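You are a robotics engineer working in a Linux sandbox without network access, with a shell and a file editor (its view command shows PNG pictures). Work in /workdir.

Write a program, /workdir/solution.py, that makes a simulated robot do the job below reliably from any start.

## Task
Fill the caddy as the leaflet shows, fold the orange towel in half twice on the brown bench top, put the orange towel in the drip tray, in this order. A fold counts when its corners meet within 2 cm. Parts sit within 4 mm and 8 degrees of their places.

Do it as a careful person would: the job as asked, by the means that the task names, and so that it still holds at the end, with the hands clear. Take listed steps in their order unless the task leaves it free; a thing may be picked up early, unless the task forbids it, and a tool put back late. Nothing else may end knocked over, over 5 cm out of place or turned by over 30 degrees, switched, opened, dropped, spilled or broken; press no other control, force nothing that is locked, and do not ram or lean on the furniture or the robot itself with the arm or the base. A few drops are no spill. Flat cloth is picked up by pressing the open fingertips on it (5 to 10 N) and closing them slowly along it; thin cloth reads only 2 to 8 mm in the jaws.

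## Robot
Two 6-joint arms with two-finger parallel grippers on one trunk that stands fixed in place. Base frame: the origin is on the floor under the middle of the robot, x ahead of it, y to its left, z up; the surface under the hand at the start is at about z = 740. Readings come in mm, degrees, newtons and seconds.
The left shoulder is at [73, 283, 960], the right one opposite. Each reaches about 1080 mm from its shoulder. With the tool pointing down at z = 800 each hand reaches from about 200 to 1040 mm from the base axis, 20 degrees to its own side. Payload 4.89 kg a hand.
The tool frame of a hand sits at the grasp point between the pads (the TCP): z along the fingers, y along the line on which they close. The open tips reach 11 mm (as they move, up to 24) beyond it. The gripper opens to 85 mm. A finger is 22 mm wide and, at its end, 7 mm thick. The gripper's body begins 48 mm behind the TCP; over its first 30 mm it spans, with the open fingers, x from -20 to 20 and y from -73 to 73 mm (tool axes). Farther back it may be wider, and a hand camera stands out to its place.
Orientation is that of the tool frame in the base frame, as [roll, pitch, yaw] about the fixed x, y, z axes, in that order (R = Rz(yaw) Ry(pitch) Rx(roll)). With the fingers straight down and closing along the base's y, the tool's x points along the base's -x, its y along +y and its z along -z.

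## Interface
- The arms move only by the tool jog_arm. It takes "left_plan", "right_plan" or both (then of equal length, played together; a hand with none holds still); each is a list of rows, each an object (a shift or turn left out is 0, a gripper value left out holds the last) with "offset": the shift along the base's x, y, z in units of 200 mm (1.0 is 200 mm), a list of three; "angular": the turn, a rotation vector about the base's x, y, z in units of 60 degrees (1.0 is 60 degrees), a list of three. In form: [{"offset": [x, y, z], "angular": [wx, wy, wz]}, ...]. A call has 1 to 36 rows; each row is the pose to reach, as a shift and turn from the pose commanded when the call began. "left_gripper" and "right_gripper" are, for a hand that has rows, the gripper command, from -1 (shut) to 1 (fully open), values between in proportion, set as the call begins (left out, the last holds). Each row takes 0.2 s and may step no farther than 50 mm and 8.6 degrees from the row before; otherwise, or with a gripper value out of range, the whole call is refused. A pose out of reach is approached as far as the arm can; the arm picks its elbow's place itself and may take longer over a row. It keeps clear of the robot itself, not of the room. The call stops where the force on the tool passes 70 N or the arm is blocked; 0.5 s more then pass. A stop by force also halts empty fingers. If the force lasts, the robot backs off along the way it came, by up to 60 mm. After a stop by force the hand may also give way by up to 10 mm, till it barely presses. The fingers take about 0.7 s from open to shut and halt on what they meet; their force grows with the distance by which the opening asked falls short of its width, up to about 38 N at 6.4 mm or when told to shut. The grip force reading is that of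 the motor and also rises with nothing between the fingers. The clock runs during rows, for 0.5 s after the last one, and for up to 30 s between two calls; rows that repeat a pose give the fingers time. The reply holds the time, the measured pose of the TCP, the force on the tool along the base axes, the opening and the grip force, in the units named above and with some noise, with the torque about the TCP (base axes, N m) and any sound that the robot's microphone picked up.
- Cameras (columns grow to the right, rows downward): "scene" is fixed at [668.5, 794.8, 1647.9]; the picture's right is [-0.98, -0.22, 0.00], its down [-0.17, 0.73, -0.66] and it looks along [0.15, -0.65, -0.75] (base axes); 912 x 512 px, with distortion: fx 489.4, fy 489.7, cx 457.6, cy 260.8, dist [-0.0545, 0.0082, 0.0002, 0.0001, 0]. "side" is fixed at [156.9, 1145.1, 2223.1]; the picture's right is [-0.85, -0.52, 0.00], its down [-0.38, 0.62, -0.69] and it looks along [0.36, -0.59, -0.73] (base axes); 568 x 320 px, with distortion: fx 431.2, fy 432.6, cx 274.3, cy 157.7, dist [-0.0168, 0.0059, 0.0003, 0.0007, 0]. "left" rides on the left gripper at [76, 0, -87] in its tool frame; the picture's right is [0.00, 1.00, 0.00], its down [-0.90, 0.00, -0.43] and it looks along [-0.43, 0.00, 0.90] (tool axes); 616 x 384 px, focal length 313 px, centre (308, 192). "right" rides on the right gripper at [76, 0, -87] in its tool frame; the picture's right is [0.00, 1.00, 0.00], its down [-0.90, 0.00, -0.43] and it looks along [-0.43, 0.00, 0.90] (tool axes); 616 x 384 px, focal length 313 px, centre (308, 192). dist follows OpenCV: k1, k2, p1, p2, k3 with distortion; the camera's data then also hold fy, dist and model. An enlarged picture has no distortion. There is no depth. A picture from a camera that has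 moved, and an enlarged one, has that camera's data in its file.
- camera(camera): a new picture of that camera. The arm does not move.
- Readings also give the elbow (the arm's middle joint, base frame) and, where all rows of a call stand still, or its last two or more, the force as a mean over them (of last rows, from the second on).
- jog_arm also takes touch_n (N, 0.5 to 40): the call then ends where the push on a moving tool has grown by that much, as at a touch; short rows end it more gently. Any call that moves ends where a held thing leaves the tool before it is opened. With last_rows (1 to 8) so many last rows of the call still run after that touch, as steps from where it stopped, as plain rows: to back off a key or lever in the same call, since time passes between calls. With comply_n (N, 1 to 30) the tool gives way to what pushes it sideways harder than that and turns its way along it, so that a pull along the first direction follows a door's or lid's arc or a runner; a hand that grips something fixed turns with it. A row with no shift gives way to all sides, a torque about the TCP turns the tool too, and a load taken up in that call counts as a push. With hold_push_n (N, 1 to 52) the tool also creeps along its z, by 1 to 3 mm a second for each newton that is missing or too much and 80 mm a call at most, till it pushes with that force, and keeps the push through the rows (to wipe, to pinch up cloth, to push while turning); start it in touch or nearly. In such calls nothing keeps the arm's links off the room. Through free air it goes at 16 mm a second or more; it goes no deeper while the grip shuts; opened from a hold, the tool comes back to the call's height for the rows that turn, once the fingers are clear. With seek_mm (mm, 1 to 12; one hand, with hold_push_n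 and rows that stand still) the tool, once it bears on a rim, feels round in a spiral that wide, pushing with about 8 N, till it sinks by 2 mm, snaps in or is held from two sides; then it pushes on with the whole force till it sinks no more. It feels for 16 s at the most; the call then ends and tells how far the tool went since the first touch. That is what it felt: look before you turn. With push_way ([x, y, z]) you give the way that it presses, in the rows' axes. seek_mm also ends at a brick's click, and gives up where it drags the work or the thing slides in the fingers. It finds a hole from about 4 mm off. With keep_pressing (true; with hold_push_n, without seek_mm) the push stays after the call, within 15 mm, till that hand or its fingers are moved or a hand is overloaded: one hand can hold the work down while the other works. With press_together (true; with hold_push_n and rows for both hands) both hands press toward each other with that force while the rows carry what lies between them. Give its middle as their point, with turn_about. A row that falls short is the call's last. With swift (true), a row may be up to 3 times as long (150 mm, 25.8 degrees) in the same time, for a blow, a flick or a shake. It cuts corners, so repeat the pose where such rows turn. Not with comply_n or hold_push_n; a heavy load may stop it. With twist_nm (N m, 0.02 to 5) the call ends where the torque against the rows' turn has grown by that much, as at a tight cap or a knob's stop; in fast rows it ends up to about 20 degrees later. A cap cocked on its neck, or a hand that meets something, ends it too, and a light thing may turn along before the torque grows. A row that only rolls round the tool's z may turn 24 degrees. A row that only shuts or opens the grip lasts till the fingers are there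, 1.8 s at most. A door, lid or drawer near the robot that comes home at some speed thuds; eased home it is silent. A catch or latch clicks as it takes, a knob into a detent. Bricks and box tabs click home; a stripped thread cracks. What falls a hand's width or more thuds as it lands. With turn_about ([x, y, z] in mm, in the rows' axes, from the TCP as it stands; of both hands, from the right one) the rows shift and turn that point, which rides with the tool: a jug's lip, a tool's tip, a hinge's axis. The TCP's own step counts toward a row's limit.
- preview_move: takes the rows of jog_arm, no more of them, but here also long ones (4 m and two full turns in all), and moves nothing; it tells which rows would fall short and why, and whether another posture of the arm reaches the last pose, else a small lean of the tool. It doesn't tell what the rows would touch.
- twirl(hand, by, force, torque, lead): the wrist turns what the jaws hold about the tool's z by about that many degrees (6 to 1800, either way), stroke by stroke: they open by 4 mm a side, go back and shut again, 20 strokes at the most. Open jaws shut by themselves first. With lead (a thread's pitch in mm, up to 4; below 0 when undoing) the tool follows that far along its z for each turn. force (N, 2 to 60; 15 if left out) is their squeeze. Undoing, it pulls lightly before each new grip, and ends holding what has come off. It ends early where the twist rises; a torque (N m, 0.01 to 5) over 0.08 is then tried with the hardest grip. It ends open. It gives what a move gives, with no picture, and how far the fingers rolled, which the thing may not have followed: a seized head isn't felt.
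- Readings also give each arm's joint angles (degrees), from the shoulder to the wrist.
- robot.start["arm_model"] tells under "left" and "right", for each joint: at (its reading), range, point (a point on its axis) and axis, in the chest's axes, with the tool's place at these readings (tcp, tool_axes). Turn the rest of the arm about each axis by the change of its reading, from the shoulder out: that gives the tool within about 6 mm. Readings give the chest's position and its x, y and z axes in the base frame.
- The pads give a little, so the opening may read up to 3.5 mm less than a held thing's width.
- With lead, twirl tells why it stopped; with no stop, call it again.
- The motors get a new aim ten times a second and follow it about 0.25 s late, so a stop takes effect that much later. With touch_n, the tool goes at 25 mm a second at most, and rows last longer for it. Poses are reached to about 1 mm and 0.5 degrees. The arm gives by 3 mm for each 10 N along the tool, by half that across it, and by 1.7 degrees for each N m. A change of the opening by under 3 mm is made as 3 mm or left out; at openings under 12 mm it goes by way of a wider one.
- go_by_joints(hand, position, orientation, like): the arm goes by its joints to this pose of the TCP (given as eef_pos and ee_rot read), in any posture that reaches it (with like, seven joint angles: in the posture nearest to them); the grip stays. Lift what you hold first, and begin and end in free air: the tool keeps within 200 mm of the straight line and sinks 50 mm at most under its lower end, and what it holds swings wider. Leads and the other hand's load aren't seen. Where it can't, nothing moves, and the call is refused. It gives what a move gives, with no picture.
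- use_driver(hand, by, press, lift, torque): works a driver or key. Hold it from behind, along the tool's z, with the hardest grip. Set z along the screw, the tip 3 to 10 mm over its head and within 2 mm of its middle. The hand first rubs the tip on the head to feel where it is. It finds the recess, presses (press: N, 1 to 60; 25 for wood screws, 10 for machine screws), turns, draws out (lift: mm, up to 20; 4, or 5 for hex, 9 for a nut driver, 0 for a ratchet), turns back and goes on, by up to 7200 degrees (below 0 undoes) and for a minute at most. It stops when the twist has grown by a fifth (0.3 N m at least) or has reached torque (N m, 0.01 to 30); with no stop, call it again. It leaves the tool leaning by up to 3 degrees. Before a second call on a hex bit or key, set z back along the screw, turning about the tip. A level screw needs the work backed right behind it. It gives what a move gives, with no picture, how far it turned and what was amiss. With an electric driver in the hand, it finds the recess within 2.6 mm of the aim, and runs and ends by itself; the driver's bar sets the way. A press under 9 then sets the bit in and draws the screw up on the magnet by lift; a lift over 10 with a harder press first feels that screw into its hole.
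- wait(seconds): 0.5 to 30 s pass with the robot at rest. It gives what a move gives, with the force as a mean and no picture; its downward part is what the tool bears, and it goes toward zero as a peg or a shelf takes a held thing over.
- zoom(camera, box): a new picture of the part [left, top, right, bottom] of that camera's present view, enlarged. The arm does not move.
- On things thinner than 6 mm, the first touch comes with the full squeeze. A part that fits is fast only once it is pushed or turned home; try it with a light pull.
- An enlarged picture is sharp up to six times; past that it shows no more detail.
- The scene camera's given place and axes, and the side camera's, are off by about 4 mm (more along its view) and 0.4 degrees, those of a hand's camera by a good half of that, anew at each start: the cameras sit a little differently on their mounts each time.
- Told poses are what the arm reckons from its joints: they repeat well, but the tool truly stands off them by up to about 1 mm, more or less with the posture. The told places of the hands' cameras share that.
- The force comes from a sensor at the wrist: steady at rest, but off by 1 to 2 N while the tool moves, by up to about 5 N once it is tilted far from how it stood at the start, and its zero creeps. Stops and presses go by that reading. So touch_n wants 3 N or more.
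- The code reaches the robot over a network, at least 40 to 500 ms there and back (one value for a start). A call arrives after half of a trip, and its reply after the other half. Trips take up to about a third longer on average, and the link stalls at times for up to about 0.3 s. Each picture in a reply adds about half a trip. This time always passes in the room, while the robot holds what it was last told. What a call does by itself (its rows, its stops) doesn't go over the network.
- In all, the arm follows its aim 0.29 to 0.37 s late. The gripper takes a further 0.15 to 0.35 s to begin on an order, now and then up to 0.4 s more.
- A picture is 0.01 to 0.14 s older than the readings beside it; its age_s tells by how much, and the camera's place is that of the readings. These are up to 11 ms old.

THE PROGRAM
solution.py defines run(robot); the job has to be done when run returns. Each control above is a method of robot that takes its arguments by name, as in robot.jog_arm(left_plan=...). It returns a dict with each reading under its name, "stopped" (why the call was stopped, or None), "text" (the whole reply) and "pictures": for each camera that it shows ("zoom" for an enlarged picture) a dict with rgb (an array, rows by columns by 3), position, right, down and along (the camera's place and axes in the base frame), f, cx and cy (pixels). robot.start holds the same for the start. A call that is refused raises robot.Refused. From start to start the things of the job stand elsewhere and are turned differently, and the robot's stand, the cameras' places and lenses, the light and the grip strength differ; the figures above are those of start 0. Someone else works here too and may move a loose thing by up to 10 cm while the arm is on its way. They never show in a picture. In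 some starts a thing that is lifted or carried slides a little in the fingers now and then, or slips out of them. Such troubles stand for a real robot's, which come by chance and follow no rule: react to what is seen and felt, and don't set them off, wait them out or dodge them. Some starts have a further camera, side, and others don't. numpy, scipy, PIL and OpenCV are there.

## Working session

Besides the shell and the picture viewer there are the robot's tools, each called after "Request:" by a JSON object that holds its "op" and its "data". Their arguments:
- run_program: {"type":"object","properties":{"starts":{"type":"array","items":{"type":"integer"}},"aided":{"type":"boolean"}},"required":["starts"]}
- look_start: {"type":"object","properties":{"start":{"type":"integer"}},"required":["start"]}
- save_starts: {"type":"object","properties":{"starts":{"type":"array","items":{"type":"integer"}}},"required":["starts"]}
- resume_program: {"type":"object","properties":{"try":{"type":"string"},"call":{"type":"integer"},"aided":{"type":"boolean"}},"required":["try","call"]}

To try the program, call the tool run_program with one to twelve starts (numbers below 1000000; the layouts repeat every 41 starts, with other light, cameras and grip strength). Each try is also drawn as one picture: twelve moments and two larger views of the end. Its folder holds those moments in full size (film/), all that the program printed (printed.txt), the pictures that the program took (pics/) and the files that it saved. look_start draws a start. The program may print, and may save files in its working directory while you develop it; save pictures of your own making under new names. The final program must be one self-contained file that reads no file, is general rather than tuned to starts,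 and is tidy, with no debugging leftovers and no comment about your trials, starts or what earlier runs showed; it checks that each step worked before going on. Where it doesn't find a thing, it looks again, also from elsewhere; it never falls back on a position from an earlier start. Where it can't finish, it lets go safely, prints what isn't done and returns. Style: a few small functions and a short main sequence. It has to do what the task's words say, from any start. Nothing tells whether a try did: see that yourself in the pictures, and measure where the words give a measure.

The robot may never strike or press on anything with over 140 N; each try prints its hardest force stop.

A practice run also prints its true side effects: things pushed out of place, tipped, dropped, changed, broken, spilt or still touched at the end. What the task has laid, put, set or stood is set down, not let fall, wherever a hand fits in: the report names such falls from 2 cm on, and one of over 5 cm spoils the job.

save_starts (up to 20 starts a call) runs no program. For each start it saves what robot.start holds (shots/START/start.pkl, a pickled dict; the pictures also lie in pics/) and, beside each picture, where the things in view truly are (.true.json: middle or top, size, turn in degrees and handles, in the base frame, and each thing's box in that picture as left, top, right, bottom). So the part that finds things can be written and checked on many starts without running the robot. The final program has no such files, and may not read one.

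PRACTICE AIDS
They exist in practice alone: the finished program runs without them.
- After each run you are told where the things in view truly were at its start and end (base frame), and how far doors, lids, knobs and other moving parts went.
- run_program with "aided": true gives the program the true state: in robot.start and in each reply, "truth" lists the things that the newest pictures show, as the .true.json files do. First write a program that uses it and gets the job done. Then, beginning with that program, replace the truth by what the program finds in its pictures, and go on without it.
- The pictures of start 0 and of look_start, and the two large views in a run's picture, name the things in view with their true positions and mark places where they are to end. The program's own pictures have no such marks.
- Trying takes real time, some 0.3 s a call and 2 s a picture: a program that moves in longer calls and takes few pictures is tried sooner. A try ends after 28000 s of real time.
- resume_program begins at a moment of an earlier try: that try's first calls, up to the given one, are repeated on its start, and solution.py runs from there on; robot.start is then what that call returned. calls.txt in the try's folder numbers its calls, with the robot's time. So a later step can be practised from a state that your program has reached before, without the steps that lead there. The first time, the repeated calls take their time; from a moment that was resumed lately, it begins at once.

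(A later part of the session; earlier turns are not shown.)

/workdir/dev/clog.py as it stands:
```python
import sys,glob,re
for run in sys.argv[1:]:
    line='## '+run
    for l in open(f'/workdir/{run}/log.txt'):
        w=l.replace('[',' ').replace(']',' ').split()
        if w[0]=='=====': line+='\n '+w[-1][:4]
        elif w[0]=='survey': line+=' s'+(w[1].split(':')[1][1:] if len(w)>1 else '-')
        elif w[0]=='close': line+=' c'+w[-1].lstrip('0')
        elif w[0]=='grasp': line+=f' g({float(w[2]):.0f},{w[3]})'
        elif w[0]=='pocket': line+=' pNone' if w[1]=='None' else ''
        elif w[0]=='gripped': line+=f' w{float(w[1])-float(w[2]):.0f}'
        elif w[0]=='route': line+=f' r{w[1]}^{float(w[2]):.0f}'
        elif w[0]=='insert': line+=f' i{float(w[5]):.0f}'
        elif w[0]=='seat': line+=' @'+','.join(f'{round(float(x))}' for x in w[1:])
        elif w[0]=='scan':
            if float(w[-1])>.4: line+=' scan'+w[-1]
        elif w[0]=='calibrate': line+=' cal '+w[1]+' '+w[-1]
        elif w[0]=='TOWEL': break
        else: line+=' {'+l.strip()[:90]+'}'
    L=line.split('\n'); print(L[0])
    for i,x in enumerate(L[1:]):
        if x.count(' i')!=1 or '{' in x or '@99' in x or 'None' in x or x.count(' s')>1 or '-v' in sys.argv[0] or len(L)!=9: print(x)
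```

Request:
{"op": "run_program", "data": {"starts": [2,7,8,9]}}

```text
start 2: the program ran to its end; ended at 434 s after 214 calls; force stops 0; side effects: none; picture: runs/037_start2/film.png
truly, at the start (base frame, mm): mains filter middle [871.0, 218.0, 767.0], turned -57.0 degrees; grease tub middle [856.0, 482.0, 759.0], turned -77.0 degrees; blanking cap middle [942.0, 262.0, 750.0], turned -57.0 degrees; door catch middle [1003.0, 261.0, 754.0], turned -66.0 degrees; sealed bearing middle [852.0, 337.0, 747.0], turned -75.0 degrees; thermostat middle [1011.0, 439.0, 755.0], turned -83.0 degrees; tape reel middle [931.0, 340.0, 748.0], turned -81.0 degrees; motor brush middle [896.0, 409.0, 754.0], turned -99.0 degrees; orange towel middle [805.0, -15.0, 744.0], its own corners [[671.0, -225.0, 743.0], [944.0, -225.0, 743.0], [953.0, 192.0, 743.0], [657.0, 194.0, 744.0]], 99% lying open; brown bench top top [960.0, 0.0, 740.0], turned -90.0 degrees; drip top [850.0, -425.0, 744.0], turned -69.0 degrees; spares caddy middle [710.0, 370.0, 748.0], turned -90.0 degrees; drip tray middle [850.0, -425.0, 752.0], turned -69.0 degrees
truly, at the end (base frame, mm): mains filter middle [759.0, 454.0, 777.0], turned -88.0 degrees; grease tub middle [760.0, 390.0, 768.0], turned -87.0 degrees; blanking cap middle [760.0, 325.0, 760.0], turned -55.0 degrees; door catch middle [762.0, 258.0, 764.0], turned -89.0 degrees; sealed bearing middle [681.0, 453.0, 757.0], turned -75.0 degrees; thermostat middle [683.0, 387.0, 765.0], turned -86.0 degrees; tape reel middle [682.0, 323.0, 758.0], turned -81.0 degrees; motor brush middle [684.0, 257.0, 764.0], turned -89.0 degrees; orange towel middle [805.0, -15.0, 744.0], its own corners [[671.0, -225.0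, 743.0], [944.0, -225.0, 743.0], [953.0, 192.0, 743.0], [657.0, 194.0, 744.0]], 99% lying open; brown bench top top [960.0, 0.0, 740.0], turned -90.0 degrees; drip top [850.0, -425.0, 744.0], turned -69.0 degrees; spares caddy middle [712.0, 355.0, 748.0], turned -89.0 degrees; drip tray middle [850.0, -425.0, 752.0], turned -69.0 degrees
[]

start 7: the program ran to its end; ended at 307 s after 156 calls; force stops 0; side effects: none; picture: runs/037_start7/film.png
truly, at the start (base frame, mm): mains filter middle [905.0, 233.0, 767.0], turned -71.0 degrees; grease tub middle [854.0, 529.0, 759.0], turned -89.0 degrees; blanking cap middle [845.0, 227.0, 750.0], turned -70.0 degrees; door catch middle [953.0, 292.0, 754.0], turned -86.0 degrees; sealed bearing middle [847.0, 354.0, 747.0], turned -82.0 degrees; thermostat middle [998.0, 525.0, 755.0], turned -108.0 degrees; tape reel middle [930.0, 427.0, 748.0], turned -77.0 degrees; motor brush middle [854.0, 428.0, 754.0], turned -88.0 degrees; orange towel middle [805.0, -15.0, 744.0], its own corners [[671.0, -225.0, 743.0], [944.0, -225.0, 743.0], [953.0, 192.0, 743.0], [657.0, 194.0, 744.0]], 99% lying open; brown bench top top [960.0, 0.0, 740.0], turned -90.0 degrees; drip top [836.0, -435.0, 744.0], turned -82.0 degrees; spares caddy middle [710.0, 370.0, 748.0], turned -90.0 degrees
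truly, at the end (base frame, mm): mains filter middle [759.0, 468.0, 777.0], turned -91.0 degrees; grease tub middle [757.0, 403.0, 768.0], turned -92.0 degrees; blanking cap middle [757.0, 337.0, 760.0], turned -70.0 degrees; door catch middle [758.0, 272.0, 764.0], turned -90.0 degrees; sealed bearing middle [680.0, 467.0, 757.0], turned -81.0 degrees; thermostat middle [680.0, 403.0, 765.0], turned -92.0 degrees; tape reel middle [680.0, 338.0, 758.0], turned -77.0 degrees; motor brush middle [680.0, 272.0, 764.0], turned -90.0 degrees; orange towel middle [805.0, -15.0, 744.0], its own corners [[671.0, -225.0, 743.0], [944.0, -225.0, 743.0], [953.0, 192.0, 743.0], [657.0, 194.0, 744.0]], 99% lying open; brown bench top top [960.0, 0.0, 740.0], turned -90.0 degrees; drip top [836.0, -435.0, 744.0], turned -82.0 degrees; spares caddy middle [710.0, 370.0, 748.0], turned -90.0 degrees
[]

start 8: the program ran to its end; ended at 364 s after 164 calls; force stops 0; side effects: none; picture: runs/037_start8/film.png
truly, at the start (base frame, mm): mains filter middle [976.0, 219.0, 767.0], turned -106.0 degrees; grease tub middle [868.0, 522.0, 759.0], turned -56.0 degrees; blanking cap middle [878.0, 275.0, 750.0], turned -87.0 degrees; door catch middle [932.0, 298.0, 754.0], turned -79.0 degrees; sealed bearing middle [854.0, 355.0, 747.0], turned -85.0 degrees; thermostat middle [1024.0, 514.0, 755.0], turned -110.0 degrees; tape reel middle [934.0, 428.0, 748.0], turned -99.0 degrees; motor brush middle [852.0, 450.0, 754.0], turned -103.0 degrees; orange towel middle [805.0, -15.0, 744.0], its own corners [[671.0, -225.0, 743.0], [944.0, -225.0, 743.0], [953.0, 192.0, 743.0], [657.0, 194.0, 744.0]], 99% lying open; brown bench top top [960.0, 0.0,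 740.0], turned -90.0 degrees; drip top [796.0, -415.0, 744.0], turned -97.0 degrees; spares caddy middle [710.0, 370.0, 748.0], turned -90.0 degrees; drip tray middle [796.0, -415.0, 752.0], turned -97.0 degrees
truly, at the end (base frame, mm): mains filter middle [758.0, 467.0, 777.0], turned -90.0 degrees; grease tub middle [758.0, 403.0, 768.0], turned -91.0 degrees; blanking cap middle [758.0, 338.0, 760.0], turned -87.0 degrees; door catch middle [759.0, 271.0, 764.0], turned -90.0 degrees; sealed bearing middle [681.0, 468.0, 757.0], turned -87.0 degrees; thermostat middle [680.0, 403.0, 765.0], turned -90.0 degrees; tape reel middle [679.0, 339.0, 758.0], turned -99.0 degrees; motor brush middle [681.0, 272.0, 764.0], turned -90.0 degrees; orange towel middle [805.0, -15.0, 744.0], its own corners [[671.0, -225.0, 743.0], [944.0, -225.0, 743.0], [953.0, 192.0, 743.0], [657.0, 194.0, 744.0]], 99% lying open; brown bench top top [960.0, 0.0, 740.0], turned -90.0 degrees; drip top [796.0, -415.0, 744.0], turned -97.0 degrees; spares caddy middle [710.0, 370.0, 748.0], turned -90.0 degrees; drip tray middle [796.0, -415.0, 752.0], turned -97.0 degrees
[]

start 9: the program ran to its end; ended at 314 s after 171 calls; force stops 0; side effects: none; picture: runs/037_start9/film.png
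truly, at the start (base frame, mm): mains filter middle [967.0, 231.0, 767.0], turned -54.0 degrees; grease tub middle [878.0, 500.0, 759.0], turned -78.0 degrees; blanking cap middle [834.0, 274.0, 750.0], turned -89.0 degrees; door catch middle [921.0, 302.0, 754.0], turned -110.0 degrees; sealed bearing middle [857.0, 334.0, 747.0], turned -85.0 degrees; thermostat middle [954.0, 514.0, 755.0], turned -97.0 degrees; tape reel middle [948.0, 384.0, 748.0], turned -107.0 degrees; motor brush middle [835.0, 410.0, 754.0], turned -71.0 degrees; orange towel middle [805.0, -15.0, 744.0], its own corners [[671.0, -225.0, 743.0], [944.0, -225.0, 743.0], [953.0, 192.0, 743.0], [657.0, 194.0, 744.0]], 99% lying open; brown bench top top [960.0, 0.0, 740.0], turned -90.0 degrees; drip top [820.0, -398.0, 744.0], turned -79.0 degrees; spares caddy middle [710.0, 370.0, 748.0], turned -90.0 degrees
truly, at the end (base frame, mm): mains filter middle [759.0, 468.0, 777.0], turned -90.0 degrees; grease tub middle [759.0, 402.0, 768.0], turned -89.0 degrees; blanking cap middle [757.0, 337.0, 760.0], turned -89.0 degrees; door catch middle [758.0, 272.0, 764.0], turned -91.0 degrees; sealed bearing middle [681.0, 468.0, 757.0], turned -88.0 degrees; thermostat middle [679.0, 402.0, 765.0], turned -89.0 degrees; tape reel middle [681.0, 338.0, 758.0], turned -107.0 degrees; motor brush middle [680.0, 273.0, 764.0], turned -90.0 degrees; orange towel middle [805.0, -15.0, 744.0], its own corners [[671.0, -225.0, 743.0], [944.0, -225.0, 743.0], [953.0, 192.0, 743.0], [657.0, 194.0, 744.0]], 99% lying open; brown bench top top [960.0, 0.0, 740.0], turned -90.0 degrees; drip top [820.0, -398.0, 744.0], turned -79.0 degrees; spares caddy middle [710.0, 370.0, 748.0], turned -90.0 degrees
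[]
```

```bash
cd /workdir; ls; ls src dev; wc -l src/*.py; cat src/a_core.py
```

```text
dev
pics
runs
shots
solution.py
src
start0
v
dev:
base.py
calib0.py
clog.py
col.py
collect.py
e2.py
e3.py
e4.py
fit0.py
grip0.py
kin.py
m.py
mont.py
pair.py
pics.py
show.sh
summ.py
t_search.py
t_survey.py
truthcut.txt

src:
a_core.py
b_things.py
c_caddy.py
m_caddy.py
z_debug.py
  183 src/a_core.py
  159 src/b_things.py
  280 src/c_caddy.py
    3 src/m_caddy.py
   11 src/z_debug.py
  636 total
"""Fill the spares caddy, fold the orange towel twice and lay it in the drip tray.

Lengths are in mm and angles in degrees, in the base frame. A pose is (TCP position, rotation);
the place of a thing is (x, y, yaw).
"""
from collections import namedtuple
from itertools import product

import cv2
import numpy as np
from scipy.ndimage import maximum_filter1d
from scipy.optimize import least_squares
from scipy.spatial.transform import Rotation

BENCH = 740.0
LEFT, RIGHT = "left", "right"
UP = np.array([0.0, 0.0, 1.0])
WOOD = (140, 110, 75)


class Trouble(Exception):
    """A step did not work."""


# ---------------------------------------------------------------- geometry

def about(axis, angle):
    return Rotation.from_euler(axis, angle, degrees=True)


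def wrap(angle, period=360):
    return (angle + period / 2) % period - period / 2


def placed(place, points):
    """Points given in a thing's own axes, in the base frame."""
    cos, sin = np.cos(np.radians(place[2])), np.sin(np.radians(place[2]))
    return np.asarray(points, float) @ [[cos, sin], [-sin, cos]] + place[:2]


def local(place, points):
    """Points given in the base frame, in a thing's own axes."""
    return placed((0, 0, -place[2]), np.asarray(points, float) - place[:2])


def tip_reach(opening):
    """How far the fingertips stand beyond the TCP."""
    return np.interp(opening, [0, 12, 25, 40, 55, 70, 85], [23.9, 24.6, 24.2, 22.5, 20, 16.2, 11.1])


def tips_at(point, heading=0, lean=0, roll=0, opening=0):
    """The pose with the fingertips at a point, leaning from straight down toward a heading.

    With roll 0 the fingers close across the heading and the camera is behind them."""
    rotation = about("z", heading) * about("y", -lean) * about("z", roll) * about("y", 180)
    return np.asarray(point, float) - rotation.apply(UP) * tip_reach(opening), rotation


def shifted(pose, shift):
    return pose[0] + shift, pose[1]


def between(start, end, share):
    """A pose part of the way along, with the fingertips on a straight line."""
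    tips = [position + rotation.apply(UP) * tip_reach(0) for position, rotation in (start, end)]
    rotation = Rotation.from_rotvec((end[1] * start[1].inv()).as_rotvec() * share) * start[1]
    return tips[0] + (tips[1] - tips[0]) * share - rotation.apply(UP) * tip_reach(0), rotation


def in_reach(hand, pose):
    """Whether the arm gets to a pose with its elbow still a little bent."""
    fingers = pose[1].apply(UP)
    wrist = pose[0] - 242 * fingers - [60, 420 if hand == LEFT else -420, 960]
    out = wrist * [1, 1, 0] / np.hypot(*wrist[:2])
    link = np.cross(fingers, np.cross(UP, out))
    in_plane = out * np.sqrt(max(wrist[:2] @ wrist[:2] - 134 ** 2, 0)) + UP * wrist[2]
    return np.linalg.norm(in_plane - 100 * link / np.linalg.norm(link)) < 808


# ---------------------------------------------------------------- robot

def tones(rgb):
    """Two hues and a brightness; shade changes only the last."""
    log = np.log(np.asarray(rgb, "f4") + 24)
    return np.stack([log[..., 0] - log[..., 1], log[..., 2] - log[..., 1], log.mean(-1) / 2], -1)


def white_balance(rgb):
    """The gains that give the bench its known colour, or None if little of it shows."""
    pixels = cv2.blur(rgb, (5, 5))[::4, ::4].reshape(-1, 3)
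    hues, usual = tones(pixels)[:, :2], tones(WOOD)[:2]
    for tolerance in 0.19, 0.1, 0.07:
        wood = np.linalg.norm(hues - usual, axis=1) < tolerance
        if wood.mean() < 0.2:
            return None
        usual = np.median(hues[wood], axis=0)
    return WOOD / np.median(pixels[wood], axis=0)


class Eye:
    """A picture and its camera; the correction shifts and turns the camera in its own axes."""

    def __init__(self, picture, correction=np.zeros(6)):
        axes = np.array([picture["right"], picture["down"], picture["along"]])
        self.rgb = picture["rgb"]
        self.origin = picture["position"] + correction[:3] @ axes
        self.axes = Rotation.from_rotvec(correction[3:], degrees=True).as_matrix() @ axes
        self.focal, self.centre = picture["f"], np.array([picture["cx"], picture["cy"]])

    def pixel(self, xy, z):
        xy = np.asarray(xy, float)
        ray = (xy - self.origin[:2]) @ self.axes[:, :2].T + (z - self.origin[2]) * self.axes[:, 2]
        return self.centre + self.focal * ray[..., :2] / np.maximum(ray[..., 2:], 1)

    def point(self, pixel, z):
        ray = (np.asarray(pixel) - self.centre) / self.focal @ self.axes[:2] + self.axes[2]
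        return self.origin[:2] + ray[..., :2] * (z - self.origin[2]) / ray[..., 2:]

    def plan(self, place, half, z, cell=1.0):
        """The level z around a place as seen from straight above, and the xy of each cell."""
        steps = [np.arange(-h, h + cell / 2, cell) for h in half]
        grid = placed(place, np.stack(np.meshgrid(*steps, indexing="ij"), -1))
        return cv2.remap(self.rgb, self.pixel(grid, z).astype("f4"), None, cv2.INTER_LINEAR), grid


class Arms:
    """Moves both hands through poses and takes their pictures."""

    def __init__(self, robot):
        self.robot, self.reading = robot, robot.start
        self.correction = {LEFT: np.zeros(6), RIGHT: np.zeros(6)}
        self.gains = {LEFT: np.ones(3), RIGHT: np.ones(3)}

    def pose(self, hand):
        return np.array(self.reading[hand + "_eef_pos"]), about("xyz", self.reading[hand + "_ee_rot"])

    def opening(self, hand):
        return self.reading[hand + "_gripper_width"]

    def play(self, rows, grip=None, **options):
        """Run rows of {hand: pose} in one call; True if it ran to its end."""
        for hand in rows[0]:
            position, rotation = self.pose(hand)
            options[hand + "_plan"] = [
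                {"offset": list((row[hand][0] - position) / 200),
                 "angular": list((row[hand][1] * rotation.inv()).as_rotvec(degrees=True) / 60)} for row in rows]
            if grip is not None:
                options[hand + "_gripper"] = float(np.clip(grip / 42.5 - 1, -1, 1))
        self.reading = self.robot.jog_arm(**options)
        DEBUG(self)
        return not self.reading["stopped"] and "out of reach" not in self.reading["text"]

    def move(self, *stations, step=42, rest=0, **options):
        """Go through stations of {hand: pose}; True if nothing stopped the hands."""
        rows = [{hand: self.pose(hand) for hand in stations[0]}]
        for station in stations:
            start, count = rows[-1], 1
            for hand, (position, rotation) in station.items():
                angle = np.degrees((rotation * start[hand][1].inv()).magnitude())
                count = max(count, np.linalg.norm(position - start[hand][0]) / step, angle / 7.5)
            shares = np.linspace(0, 1, int(np.ceil(count)) + 1)[1:]
            rows += [{hand: between(start[hand], station[hand], share) for hand in station} for share in shares]
        rows = rows[1:] + rows[-1:] * rest
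        return all(self.play(rows[i:i + 36], **options) for i in range(0, len(rows), 36))

    def go(self, hand, *poses, **options):
        return self.move(*[{hand: pose} for pose in poses], **options)

    def stay(self, hands, rows=1, **options):
        return self.play([{hand: self.pose(hand) for hand in hands}] * rows, **options)

    def picture(self, hand, box=None):
        reply = self.robot.zoom(camera=hand, box=box) if box else self.robot.camera(camera=hand)
        picture = reply["pictures"]["zoom" if box else hand]
        gains = white_balance(np.ascontiguousarray(picture["rgb"]))
        if gains is not None:
            self.gains[hand] = gains
        return {**picture, "rgb": np.ascontiguousarray(picture["rgb"] * self.gains[hand], "f4")}

    def look(self, hand, pose, box=None, grip=None):
        self.go(hand, pose, rest=1, grip=grip)
        return Eye(self.picture(hand, box), self.correction[hand])
```

```bash
cd /workdir; cat src/b_things.py; cat src/c_caddy.py; cat src/m_caddy.py src/z_debug.py
```

```text
# ---------------------------------------------------------------- rigid things and how they are found

# A layer is a disc (diameter) or a box (length, width), with its heights, colour and own offset.
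Layer = namedtuple("Layer", "shape low high colour offset", defaults=[(0, 0)])
# period: turn after which it looks the same (0: any). hold: (layer gripped, height of the fingertips).
Thing = namedtuple("Thing", "name layers period pocket hold", defaults=[None, None])

SLATE, FOAM, HOLE = (80, 79, 77), (198, 91, 55), (62, 52, 35)
RED, YELLOW, GREEN, BLUE = (190, 62, 51), (210, 165, 42), (61, 108, 70), (60, 100, 165)
BLACK, WHITE, STEEL, BRASS = (53, 51, 48), (232, 224, 200), (150, 141, 128), (138, 110, 50)
BEIGE, INK, FLANGE, CHROME = (168, 144, 102), (128, 104, 40), (115, 92, 32), (182, 176, 163)
SHADE = np.array([0.7, 0.6, 0.5])
CADDY_TOP, POCKET_FLOOR = BENCH + 16, BENCH + 10


def tabs(low, high):
    return [Layer((5.5, 1.3), low, high, BRASS, (0, side)) for side in (-5, 5)]


# In the order of the leaflet. Each pocket is given in the caddy's axes, x away from the reader of its labels.
PARTS = [
    Thing("blanking cap", [Layer(28.8, 0, 17.5, RED), Layer(25.5, 17.5, 20, RED)],
          0, Layer(32, 13, 13, FOAM, (49, -32.5)), (0, 8.5)),
    Thing("grease tub", [Layer(37, 0, 28, YELLOW), Layer(41, 28, 37, YELLOW),
                         Layer((5.6, 24), 37, 37, INK, (4.7, 0)), Layer((5, 8), 37, 37, INK, (-4.2, 3.7)),
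                         Layer((5, 3.6), 37, 37, INK, (-5.6, -5.8))],
          360, Layer(41, 13, 13, FOAM, (49, 32.5)), (1, 19)),
    Thing("mains filter", [Layer(25.3, 46, 46, CHROME), Layer(21.3, 46, 46, BLACK), *tabs(46, 54)],
          180, Layer(28, 13, 13, FOAM, (49, 97.5)), (0, 22)),
    Thing("thermostat", [Layer(31.5, 0, 5, FLANGE), Layer(24.8, 5, 21.7, GREEN), *tabs(21.7, 30)],
          180, Layer(35, 13, 13, FOAM, (-29.5, 32.5)), (1, 9)),
    Thing("sealed bearing", [Layer(47, 0, 14, STEEL), Layer(38.5, 14, 14, RED), Layer(27, 14, 14, STEEL),
                             Layer(19, 14, 14, HOLE)],
          0, Layer(50, 13, 13, FOAM, (-29.5, 97.5)), (0, 7)),
    Thing("door catch", [Layer((25.5, 49.5), 0, 21, BLACK), Layer((15.5, 23.5), 21, 28, WHITE),
                         Layer((3.4, 13.5), 28, 28, BLACK)],
          180, Layer((29, 53), 13, 13, FOAM, (49, -97.5)), (0, 10)),
    Thing("motor brush", [Layer((16, 40), 0, 14, BEIGE), Layer((8, 23), 14, 22, BRASS), Layer((5, 20), 22, 28, BLACK)],
          180, Layer((19, 43), 13, 13, FOAM, (-29.5, -97.5)), (0, 7.5)),
    Thing("tape reel", [Layer(54.6, 0, 17, BLUE), Layer(47, 17, 17, WHITE), Layer(24, 17, 17, HOLE)],
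          0, Layer(58, 13, 13, FOAM, (-29.5, -32.5)), (0, 8)),
]


def caddy_with(parts):
    """The caddy with these parts in their pockets."""
    layers = [Layer((160, 270), 0, CADDY_TOP - BENCH, SLATE)] + [part.pocket for part in PARTS if part not in parts]
    rise = POCKET_FLOOR - BENCH
    layers += [Layer(shape, low + rise, high + rise, colour, np.add(offset, part.pocket.offset))
               for part in parts for shape, low, high, colour, offset in part.layers]
    return Thing("caddy", layers, 360)


def outline(layer):
    if np.isscalar(layer.shape):
        angles = np.linspace(0, 2 * np.pi, 40, endpoint=False)
        return np.c_[np.cos(angles), np.sin(angles)] * layer.shape / 2 + layer.offset
    return np.array([[-1, -1], [1, -1], [1, 1], [-1, 1]]) * layer.shape / 2 + layer.offset


def radius(thing):
    return max(np.linalg.norm(outline(layer), axis=1).max() for layer in thing.layers)


def palette(thing):
    return np.array([WOOD] + [c for layer in thing.layers for c in (layer.colour * SHADE, layer.colour)], "f4")


def paint(thing, place, project, size):
    """A map of the thing's faces, numbered as in its palette."""
    faces = np.zeros(size, "u1")
    for number, layer in enumerate(thing.layers):
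        xy = placed(place, outline(layer))
        foot, top = [np.round(project(xy, z) * 16).astype("i4") for z in (layer.low, layer.high)]
        if layer.high > layer.low:
            cv2.fillConvexPoly(faces, cv2.convexHull(np.r_[foot, top]), 2 * number + 1, shift=4)
        cv2.fillConvexPoly(faces, top, 2 * number + 2, shift=4)
    return faces


def descend(cost, start, steps):
    best, lowest = np.array(start, float), cost(start)
    for scale in 1, 0.5, 0.25:
        moves = [sign * scale * move for move in np.diag(steps) if move.any() for sign in (1, -1)]
        for _ in range(12):
            value, index = min((cost(best + move), i) for i, move in enumerate(moves))
            if value >= lowest:
                break
            best, lowest = best + moves[index], value
    return best


def fit(eye, thing, place, floor=BENCH):
    """Refine a place; also returns how unlike the thing the picture is there (0 alike, 1 bare ground)."""
    scale = eye.focal / np.linalg.norm(eye.origin - [*place[:2], floor])
    gain = np.clip(scale, 45 / radius(thing), 90 / radius(thing)) / scale
    rim = np.vstack([eye.pixel(placed(place, outline(layer)), floor + z)
                     for layer in thing.layers for z in (layer.low, layer.high)])
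    low = np.maximum(rim.min(0) - 7 * scale, 0).astype(int)
    high = np.minimum(rim.max(0) + 7 * scale, eye.rgb.shape[1::-1]).astype(int)
    if (high - low).min() < 8:
        return place, np.inf
    window = cv2.GaussianBlur(eye.rgb[low[1]:high[1], low[0]:high[0]], (0, 0), 0.6 / min(gain, 1))
    window = tones(cv2.resize(window, None, fx=gain, fy=gain))

    def faces(at):
        return paint(thing, at, lambda xy, z: (eye.pixel(xy, floor + z) - low + 0.5) * gain - 0.5, window.shape[:2])

    def around(at, margin):
        return cv2.distanceTransform((faces(at) == 0).astype("u1"), cv2.DIST_L2, 3) < margin * scale * gain

    def unevenness(at):
        numbers = faces(at)[near]
        return -sum((np.bincount(numbers, tone) ** 2 / np.maximum(np.bincount(numbers), 1)).sum() for tone in seen.T)

    def unlikeness(at):
        numbers = faces(at)
        expected = tones(cv2.GaussianBlur(palette(thing)[numbers], (0, 0), max(gain, 1))[near])
        error, on_thing = seen - expected, numbers[near] > 0
        error[:, 2] -= np.clip(np.median(error[:, 2]), -0.25, 0.25)
        share = (error ** 2).sum(1) / max(expected.var(0).sum(), 1e-3)
        return np.minimum(share, np.where(on_thing, 3, 0.8)).mean()

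    turn = min(4, 60 / radius(thing)) if thing.period else 0
    for cost, margin, steps in (unlikeness, 5, [2, 2, turn]), (unevenness, 3, [0.4, 0.4, turn / 2]):
        near = around(place, margin)
        if near.sum() < 50:
            return place, np.inf
        seen = window[near]
        if cost is unevenness and thing.period and np.isscalar(thing.layers[0].shape):
            place = min(([*place[:2], yaw] for yaw in np.arange(0, thing.period, 6)), key=unlikeness)
        place = descend(cost, place, steps)
    return np.array([*place[:2], wrap(place[2], thing.period or 360)]), unlikeness(place)


def search(eye, thing, middle, half, floor=BENCH):
    """The best place for a thing within an area, and how unlike it the picture is there."""
    cell = max(1.5, radius(thing) / 40)
    span = int((radius(thing) + 4) / cell)
    level = floor + max(thing.layers, key=lambda layer: np.ptp(outline(layer), axis=0).prod() * layer.high).high
    view, grid = eye.plan((*middle, 0), np.add(half, span * cell), level, cell)
    view = tones(cv2.GaussianBlur(view, (0, 0), 0.7))
    colours = tones(palette(thing))
    yaws = [0] if np.isscalar(thing.layers[0].shape) else np.arange(0, thing.period, 6)
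    tops = [paint(thing, (0, 0, yaw), lambda xy, z: xy[:, ::-1] / cell + span, (2 * span + 1,) * 2) for yaw in yaws]
    errors = []
    for top in tops:
        weight = np.where(top > 0, 1, 0.3 * cv2.dilate(np.sign(top), np.ones((5, 5)))).astype("f4")
        errors.append(cv2.matchTemplate(view, colours[top], cv2.TM_SQDIFF, mask=weight))
    errors, grid, results = np.array(errors), grid[span:-span, span:-span], []
    for _ in range(6):
        turn, row, column = np.unravel_index(errors.argmin(), errors.shape)
        results.append(fit(eye, thing, (*grid[row, column], yaws[turn]), floor))
        errors[:, np.linalg.norm(grid - grid[row, column], axis=-1) < radius(thing) / 2] = np.inf
        if results[-1][1] < 0.42:
            break
    return min(results, key=lambda result: result[1])


# ---------------------------------------------------------------- finding the caddy and its parts

SURE, LIKELY = 0.58, 0.75
POCKET_LEVEL = (CADDY_TOP + POCKET_FLOOR) / 2
CLEAR_OF_FINGERS = [116, 10, 500, 250]


def overlook(middle, height):
    """The pose from which a hand's camera sees the bench around a point."""
    lean = np.clip((middle[0] - 820) / 12, 0, 25)
    return tips_at([middle[0] + 48 - height * (0.25 + lean / 55), middle[1], BENCH + height], 0, lean)


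def pocket_place(caddy, part):
    return np.array([*placed(caddy, part.pocket.offset), caddy[2]])


def find_caddy(arms, seated, last=None):
    middles = [(730, 370), (730, 520), (730, 200), (880, 370), (730, 0)]
    for middle in middles if last is None else [last[:2]] + middles:
        eye = arms.look(LEFT, overlook(middle, 240), grip=85)
        place, unlike = search(eye, caddy_with(seated), middle, (110, 130))
        LOG("scan", place, unlike)
        if unlike < SURE:
            return place
    raise Trouble("the caddy was not found")


def floor_under(part, xy, caddy):
    if np.linalg.norm(xy - pocket_place(caddy, part)[:2]) < 10:
        return POCKET_FLOOR
    return CADDY_TOP if (np.abs(local(caddy, xy)) < (80, 135)).all() else BENCH


def find_parts(arms, parts, caddy):
    """(part, place, floor) of the loose parts in sight, looking round until the first of them is among these."""
    best = {}
    for middle in (940, 370), caddy[:2], (900, 170), (900, 540), (720, 170), (720, 540):
        eye = arms.look(LEFT, overlook(middle, 320), CLEAR_OF_FINGERS, grip=85)
        for part in parts:
            if part.name in best and best[part.name][0] < SURE:
                continue
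            place, unlike = search(eye, part, middle, (170, 250))
            floor = floor_under(part, place[:2], caddy)
            if floor > BENCH:
                place, unlike = search(eye, part, place[:2], (15, 15), floor)
            if unlike < best.get(part.name, [LIKELY])[0]:
                best[part.name] = unlike, (part, place, floor)
        LOG("survey", *[f"{name[-4:]}@{place[0]:.0f},{place[1]:.0f}:{unlike:.2f}" for name, (unlike, (_, place, _)) in best.items()])
        if best.get(parts[0].name, [np.inf])[0] < SURE:
            break
    if parts[0].name not in best:
        raise Trouble(f"the {parts[0].name} was not found standing anywhere")
    return [best[part.name][1] for part in parts if part.name in best]


def pocket_middle(eye, part, place):
    """The xy of the middle of a part's pocket, or None unless it shows whole and empty near that place."""
    view, grid = eye.plan(place, (36, 36), POCKET_LEVEL, 0.4)
    red = view @ [1, -0.5, -0.5]
    _, blobs = cv2.connectedComponents((red > 0.4 * np.median(red[80:101, 80:101])).astype("u1"))
    blob = blobs == blobs[90, 90]
    whole = 0.65 < blob.sum() * 0.4 ** 2 / cv2.contourArea(outline(part.pocket).astype("f4")) < 1.1
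    return grid[blob].mean(0) if whole and blobs[90, 90] else None


def calibrate(arms, caddy):
    """Work out how the left camera sits on its mount, from several views of the pockets."""
    sightings = []
    for shift, height, heading in ((-25, 0), 140, 0), ((0, 40), 250, -90), ((-10, 0), 280, 0), ((0, -40), 250, 90):
        arms.go(LEFT, tips_at([*caddy[:2] + shift, BENCH + height], heading), rest=1)
        picture = arms.picture(LEFT)
        eye = Eye(picture)
        middles = {part.pocket.offset: pocket_middle(eye, part, pocket_place(caddy, part)) for part in PARTS}
        seen = [(picture, offset, eye.pixel(xy, POCKET_LEVEL)) for offset, xy in middles.items() if xy is not None]
        if len(seen) < 4:
            return False
        sightings += seen

    def errors(values):
        misses = [Eye(picture, values[:6]).point(pixel, POCKET_LEVEL) - placed(values[6:], offset)
                  for picture, offset, pixel in sightings]
        return np.r_[np.ravel(misses) / 0.3, values[:3] / 2.5, values[3:6] / 0.25]

    result = least_squares(errors, np.r_[np.zeros(6), caddy], loss="soft_l1")
    LOG("calibrate", [len(sightings)], result.x, result.fun.std())
    if result.fun.std() > 2:
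        return False
    arms.correction[LEFT] = result.x[:6]
    return True


# ---------------------------------------------------------------- planning a part's move

# heading: of the hand against the part. height: of the fingertips over the part's foot.
Grasp = namedtuple("Grasp", "heading lean width opening height")
HOVER = UP * 75


def grasp_pose(grasp, place, floor):
    """The hand's pose when it holds a part that stands at a place."""
    return tips_at([*place[:2], floor + grasp.height], place[2] + grasp.heading, grasp.lean, opening=grasp.width)


def hand_points(pose, opening):
    """Points on the fingers and the camera."""
    profile = [(0, 7, 11), (8, 14, 11), (38, 14, 11), (48, 33, 14), (70, 40, 20)]
    fingers = [(x * breadth, side * (opening / 2 + y * thickness), tip_reach(opening) - height)
               for height, thickness, breadth in profile for x, y, side in product((-1, 0, 1), (0, 1), (-1, 1))]
    return pose[0] + pose[1].apply(fingers + list(product((62, 98), (-15, 15), [-80])))


def gaps(points, things):
    """How far points lie beside and above each solid layer of the things, given as (thing, place, floor)."""
    beside, above = [], []
    for thing, place, floor in things:
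        for layer in thing.layers[:3]:
            half, rounding = (0, layer.shape / 2) if np.isscalar(layer.shape) else (np.divide(layer.shape, 2), 0)
            outside = np.maximum(np.abs(local(place, points[..., :2]) - layer.offset) - half, 0)
            beside.append(np.linalg.norm(outside, axis=-1) - rounding)
            above.append(points[..., 2] - floor - layer.high)
    return np.array(beside), np.array(above)


def choose_grasp(part, place, floor, goal, others):
    """The grasp with most room at both ends, leaning no more than the reach demands."""
    shape, options = part.layers[part.hold[0]].shape, []
    if np.isscalar(shape):
        sides = [(heading - place[2], shape) for heading in range(-105, 106, 15)]
    else:
        sides = [(0, shape[1]), (90, shape[0]), (-90, shape[0]), (180, shape[1])]
    for (heading, width), lean, spare in product(sides, range(0, 40, 5), (16, 9)):
        grasp = Grasp(heading, lean, width, width + spare, part.hold[1] + 8 * np.sin(np.radians(lean)))
        poses = grasp_pose(grasp, place, floor), grasp_pose(grasp, goal, POCKET_FLOOR)
        turns = [abs(wrap(end[2] + heading)) for end in (place, goal)]
        if max(turns) < 140 and in_reach(LEFT, poses[0]) and in_reach(LEFT, shifted(poses[0], HOVER)):
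            points = np.vstack([hand_points(pose, grasp.opening) for pose in poses])
            room = np.maximum(*gaps(points, others)).min(initial=12)
            options.append((lean / 4 + turns[0] / 60 + (16 - spare) / 2 + width / 10 - room, grasp))
    if not options:
        raise Trouble(f"the {part.name} is out of reach")
    LOG("grasp", min(options))
    return min(options)[1]


def choose_route(part, grasp, place, goal, caddy, others):
    """Poses that carry a part low over the bench and the caddy, round tall things rather than over them."""
    detours = [[]] + [[(x, y)] for x, y in product((-30, 120), (-190, -65, 65, 190))]
    detours += [[(120, y), (-30, y)] for y in (-190, 190)]
    foot, routes = np.vstack([outline(part.layers[0]), [0, 0]]), []
    for detour in detours:
        corners = np.array([place[:2], *[placed(caddy, corner) for corner in detour], goal[:2]])
        way = np.r_[0, np.linalg.norm(np.diff(corners, axis=0), axis=1).cumsum()] + np.arange(len(corners)) / 1000
        marks = np.linspace(0, way[-1], int(way[-1] / 16) + 2)
        stops = np.c_[np.interp(marks, way, corners[:, 0]), np.interp(marks, way, corners[:, 1]),
                      np.linspace(place[2], goal[2], len(marks))]
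        points = np.array([np.vstack([hand_points(grasp_pose(grasp, stop, 0), grasp.width),
                                      np.c_[placed(stop, foot), np.zeros(len(foot))]]) for stop in stops])
        beside, above = gaps(points, others + [(caddy_with([]), caddy, BENCH)])
        levels = maximum_filter1d(np.where(beside < 10, -above, BENCH).max(axis=(0, 2), initial=BENCH), 3) + 11
        routes.append((((levels - BENCH) ** 2).sum(), [grasp_pose(grasp, *stop) for stop in zip(stops, levels)]))
    LOG("route", np.argmin([r[0] for r in routes]), max(p[0][2] for p in min(routes, key=lambda route: route[0])[1]) - grasp_pose(grasp, place, BENCH)[0][2])
    return min(routes, key=lambda route: route[0])[1]


# ---------------------------------------------------------------- filling the caddy

TAPS = [(0, 0), (1.8, 0), (-1.8, 0), (0.9, 1.6), (-0.9, -1.6), (-0.9, 1.6), (0.9, -1.6),
        (3.6, 0), (-3.6, 0), (5.4, 0), (-5.4, 0), (2.7, 1.6), (-2.7, -1.6), (-2.7, 1.6), (2.7, -1.6)]


def turned_near(part, place, yaw):
    """The same place, with the one of the part's equivalent yaws that is nearest to a given one."""
    return np.array([*place[:2], yaw + (wrap(place[2] - yaw, part.period) if part.period else 0)])


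def close_up(arms, part, grasp, place, floor):
    """An enlarged picture of a place from just above, with the hand turned as for the grasp."""
    position, rotation = shifted(grasp_pose(grasp, place, floor), HOVER)
    height = max(layer.high for layer in part.layers)
    ray = rotation.inv().apply([*place[:2], floor + height / 2] - position) - [76, 0, -87]
    scale = 313 / (ray @ [-0.43, 0, 0.9])
    middle = np.array([308, 192]) + scale * np.array([ray[1], ray @ [-0.9, 0, -0.43]])
    half = np.array([1.6, 1]) * scale * (radius(part) + height / 4 + 12)
    box = np.clip(np.r_[middle - half, middle + half], 0, [616, 384] * 2)
    return arms.look(LEFT, (position, rotation), [int(side) for side in box], grip=max(grasp.opening, 60))


def inspect(arms, part, grasp, place, floor):
    """The exact place of a part that is expected at a place, or None if it is not there."""
    found, unlike = search(close_up(arms, part, grasp, place, floor), part, place[:2], (12, 12), floor)
    LOG("close", found, unlike)
    return turned_near(part, found, place[2]) if unlike < LIKELY + (floor > BENCH) * 0.2 else None


def pick(arms, part, grasp, place, floor):
    """Close the fingers on a part; True if they then have its width between them."""
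    pose = grasp_pose(grasp, place, floor)
    above = max(layer.high for layer in part.layers) - grasp.height + 10
    arms.go(LEFT, shifted(pose, UP * above), grip=grasp.opening, rest=2)
    if not arms.go(LEFT, pose, step=8, touch_n=8, rest=1) and arms.pose(LEFT)[0][2] > pose[0][2] + 3:
        return False
    arms.stay([LEFT], grip=0)
    LOG("gripped", arms.opening(LEFT), grasp.width, arms.pose(LEFT)[0] - pose[0])
    return abs(arms.opening(LEFT) - grasp.width) < 5


def insert(arms, grasp, goal):
    """Lower the held part into its pocket, tapping round for it if the part stops on the rim."""
    seat = grasp_pose(grasp, goal, POCKET_FLOOR)
    axes, heights = about("z", goal[2] + grasp.heading), []

    def tap(miss):
        aim = shifted(seat, axes.apply([*miss, 0]))
        clear = shifted(arms.pose(LEFT), UP * 9 * bool(heights))
        arms.go(LEFT, clear, shifted(aim, UP * (max(heights + [5]) + 8)), rest=1)
        arms.go(LEFT, shifted(aim, -UP * 3), step=2, touch_n=4)
        heights.append(arms.pose(LEFT)[0][2] - seat[0][2])
        LOG("insert", miss, arms.pose(LEFT)[0] - aim[0], arms.reading["left_contact_force"], arms.opening(LEFT))

    for miss in TAPS:
        tap(miss)
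        if heights[-1] < max(2.5, max(heights) - 4) or arms.opening(LEFT) < grasp.width - 5:
            return
        if heights[-1] > min(heights) + 4:
            break
    tap(TAPS[np.argmin(heights)])


def stow(arms, part, caddy, seated):
    """One try at moving a part into its pocket; True if it is then seen to sit there."""
    (_, place, floor), *others = find_parts(arms, PARTS[PARTS.index(part):], caddy)
    others += [(other, pocket_place(caddy, other), POCKET_FLOOR) for other in seated]
    goal = pocket_place(caddy, part)
    place = turned_near(part, place, goal[2])
    grasp = choose_grasp(part, place, floor, goal, others)
    middle = pocket_middle(close_up(arms, part, grasp, goal, POCKET_FLOOR), part, goal)
    LOG("pocket", None if middle is None else middle - pocket_place((710, 370, 0), part)[:2])
    if middle is not None:
        goal[:2] = middle
    elif floor == BENCH:
        return False
    for _ in range(3):
        expected, place = place, inspect(arms, part, grasp, place, floor)
        if place is None:
            return False
        if (np.abs(place - expected) < (5, 5, 12)).all():
            break
        grasp = choose_grasp(part, place, floor, goal, others)
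    route = choose_route(part, grasp, place, goal, caddy, others)
    carried = pick(arms, part, grasp, place, floor) and arms.go(LEFT, *route, step=20)
    if carried:
        insert(arms, grasp, goal)
    arms.stay([LEFT], 3, grip=grasp.width + 9)
    arms.go(LEFT, shifted(arms.pose(LEFT), HOVER))
    seen = inspect(arms, part, grasp, goal, POCKET_FLOOR) if carried else None
    LOG("seat", [99] if seen is None else seen - goal)
    return seen is not None and np.hypot(*(seen - goal)[:2]) < 3 and abs(seen[2] - goal[2]) < 6.5


def fill_caddy(arms):
    """Seat the parts in the order of the leaflet; returns what could not be done."""
    caddy, seated, undone = find_caddy(arms, []), [], []
    if not calibrate(arms, caddy):
        calibrate(arms, find_caddy(arms, []))
    for part in PARTS:
        try:
            for _ in range(5):
                LOG("=====", part.name)
                caddy = find_caddy(arms, seated, caddy)
                if stow(arms, part, caddy, seated):
                    seated.append(part)
                    break
            else:
                raise Trouble(f"the {part.name} is not seen to sit in its pocket")
        except Trouble as trouble:
            undone.append(str(trouble))
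    return undone


def run(robot):
    print(fill_caddy(Arms(robot)))

def _f(v):
    if isinstance(v,(tuple,list,np.ndarray)): return '['+' '.join(_f(x) for x in v)+']'
    if isinstance(v,(float,np.floating)): return f'{v:.2f}' if abs(v)<1 else f'{v:.1f}'
    return str(v)
_LOG=open('log.txt','w')
def LOG(*a): print(*[_f(x) for x in a],file=_LOG,flush=True)
def DEBUG(arms):
    r=arms.reading
    for ln in r['text'].split('\n'):
        if 'as much as was asked' not in ln and not any(ln.startswith(k) for k in('time','left_','right_','chest','left joints','right joints')): LOG('    #',r['time'],ln[:200])
```

```bash
cd /workdir; python3 dev/clog.py runs/037_start2 | head -120
```

```text
## runs/037_start2 cal 32 0.85
 cap s.22 g(0,0) c.18 r6^27 w-0 i0 c.34 @0,0,0
 tub s.20 g(-28,0) c.25 r0^27 w-1 {# 76.7 stopped in row 7 (left hand): the held thing left the tool; the commanded pose is n} @99
 tub s.20 g(-29,0) c.29 r7^27 w-1 i5 i0 c.49 @2,0,0
 filt s.51 g(-48,0) c.40 r7^27 w-1 i0 c.67 @0,1,-1
 ther s.20 g(-3,10) c.18 r10^27 w-0 {# 189.8 stopped in row 34 (left hand): the held thing left the tool; the commanded pose is} @99
 ther s.16 s.16 g(2,0) c.38 r0^27 w-0 i12 i12 i12 i13 i7 c.38 @1,-1,4
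 bear s.17 g(-31,0) c.18 r10^27 w-2 i0 c.56 @1,1,0
 catc s.23 g(-90,20) c.26 r0^27 w0 i6 i6 i6 i6 i6 i6 i-0 c.48 @0,-2,0
 brus s.38 g(90,0) c.43 r9^27 w0 i0 c.80 @0,-1,0
 reel s.13 g(-46,0) c.11 r0^50 w0 i4 i5 i5 i6 i1 c.33 @-1,0,0
```

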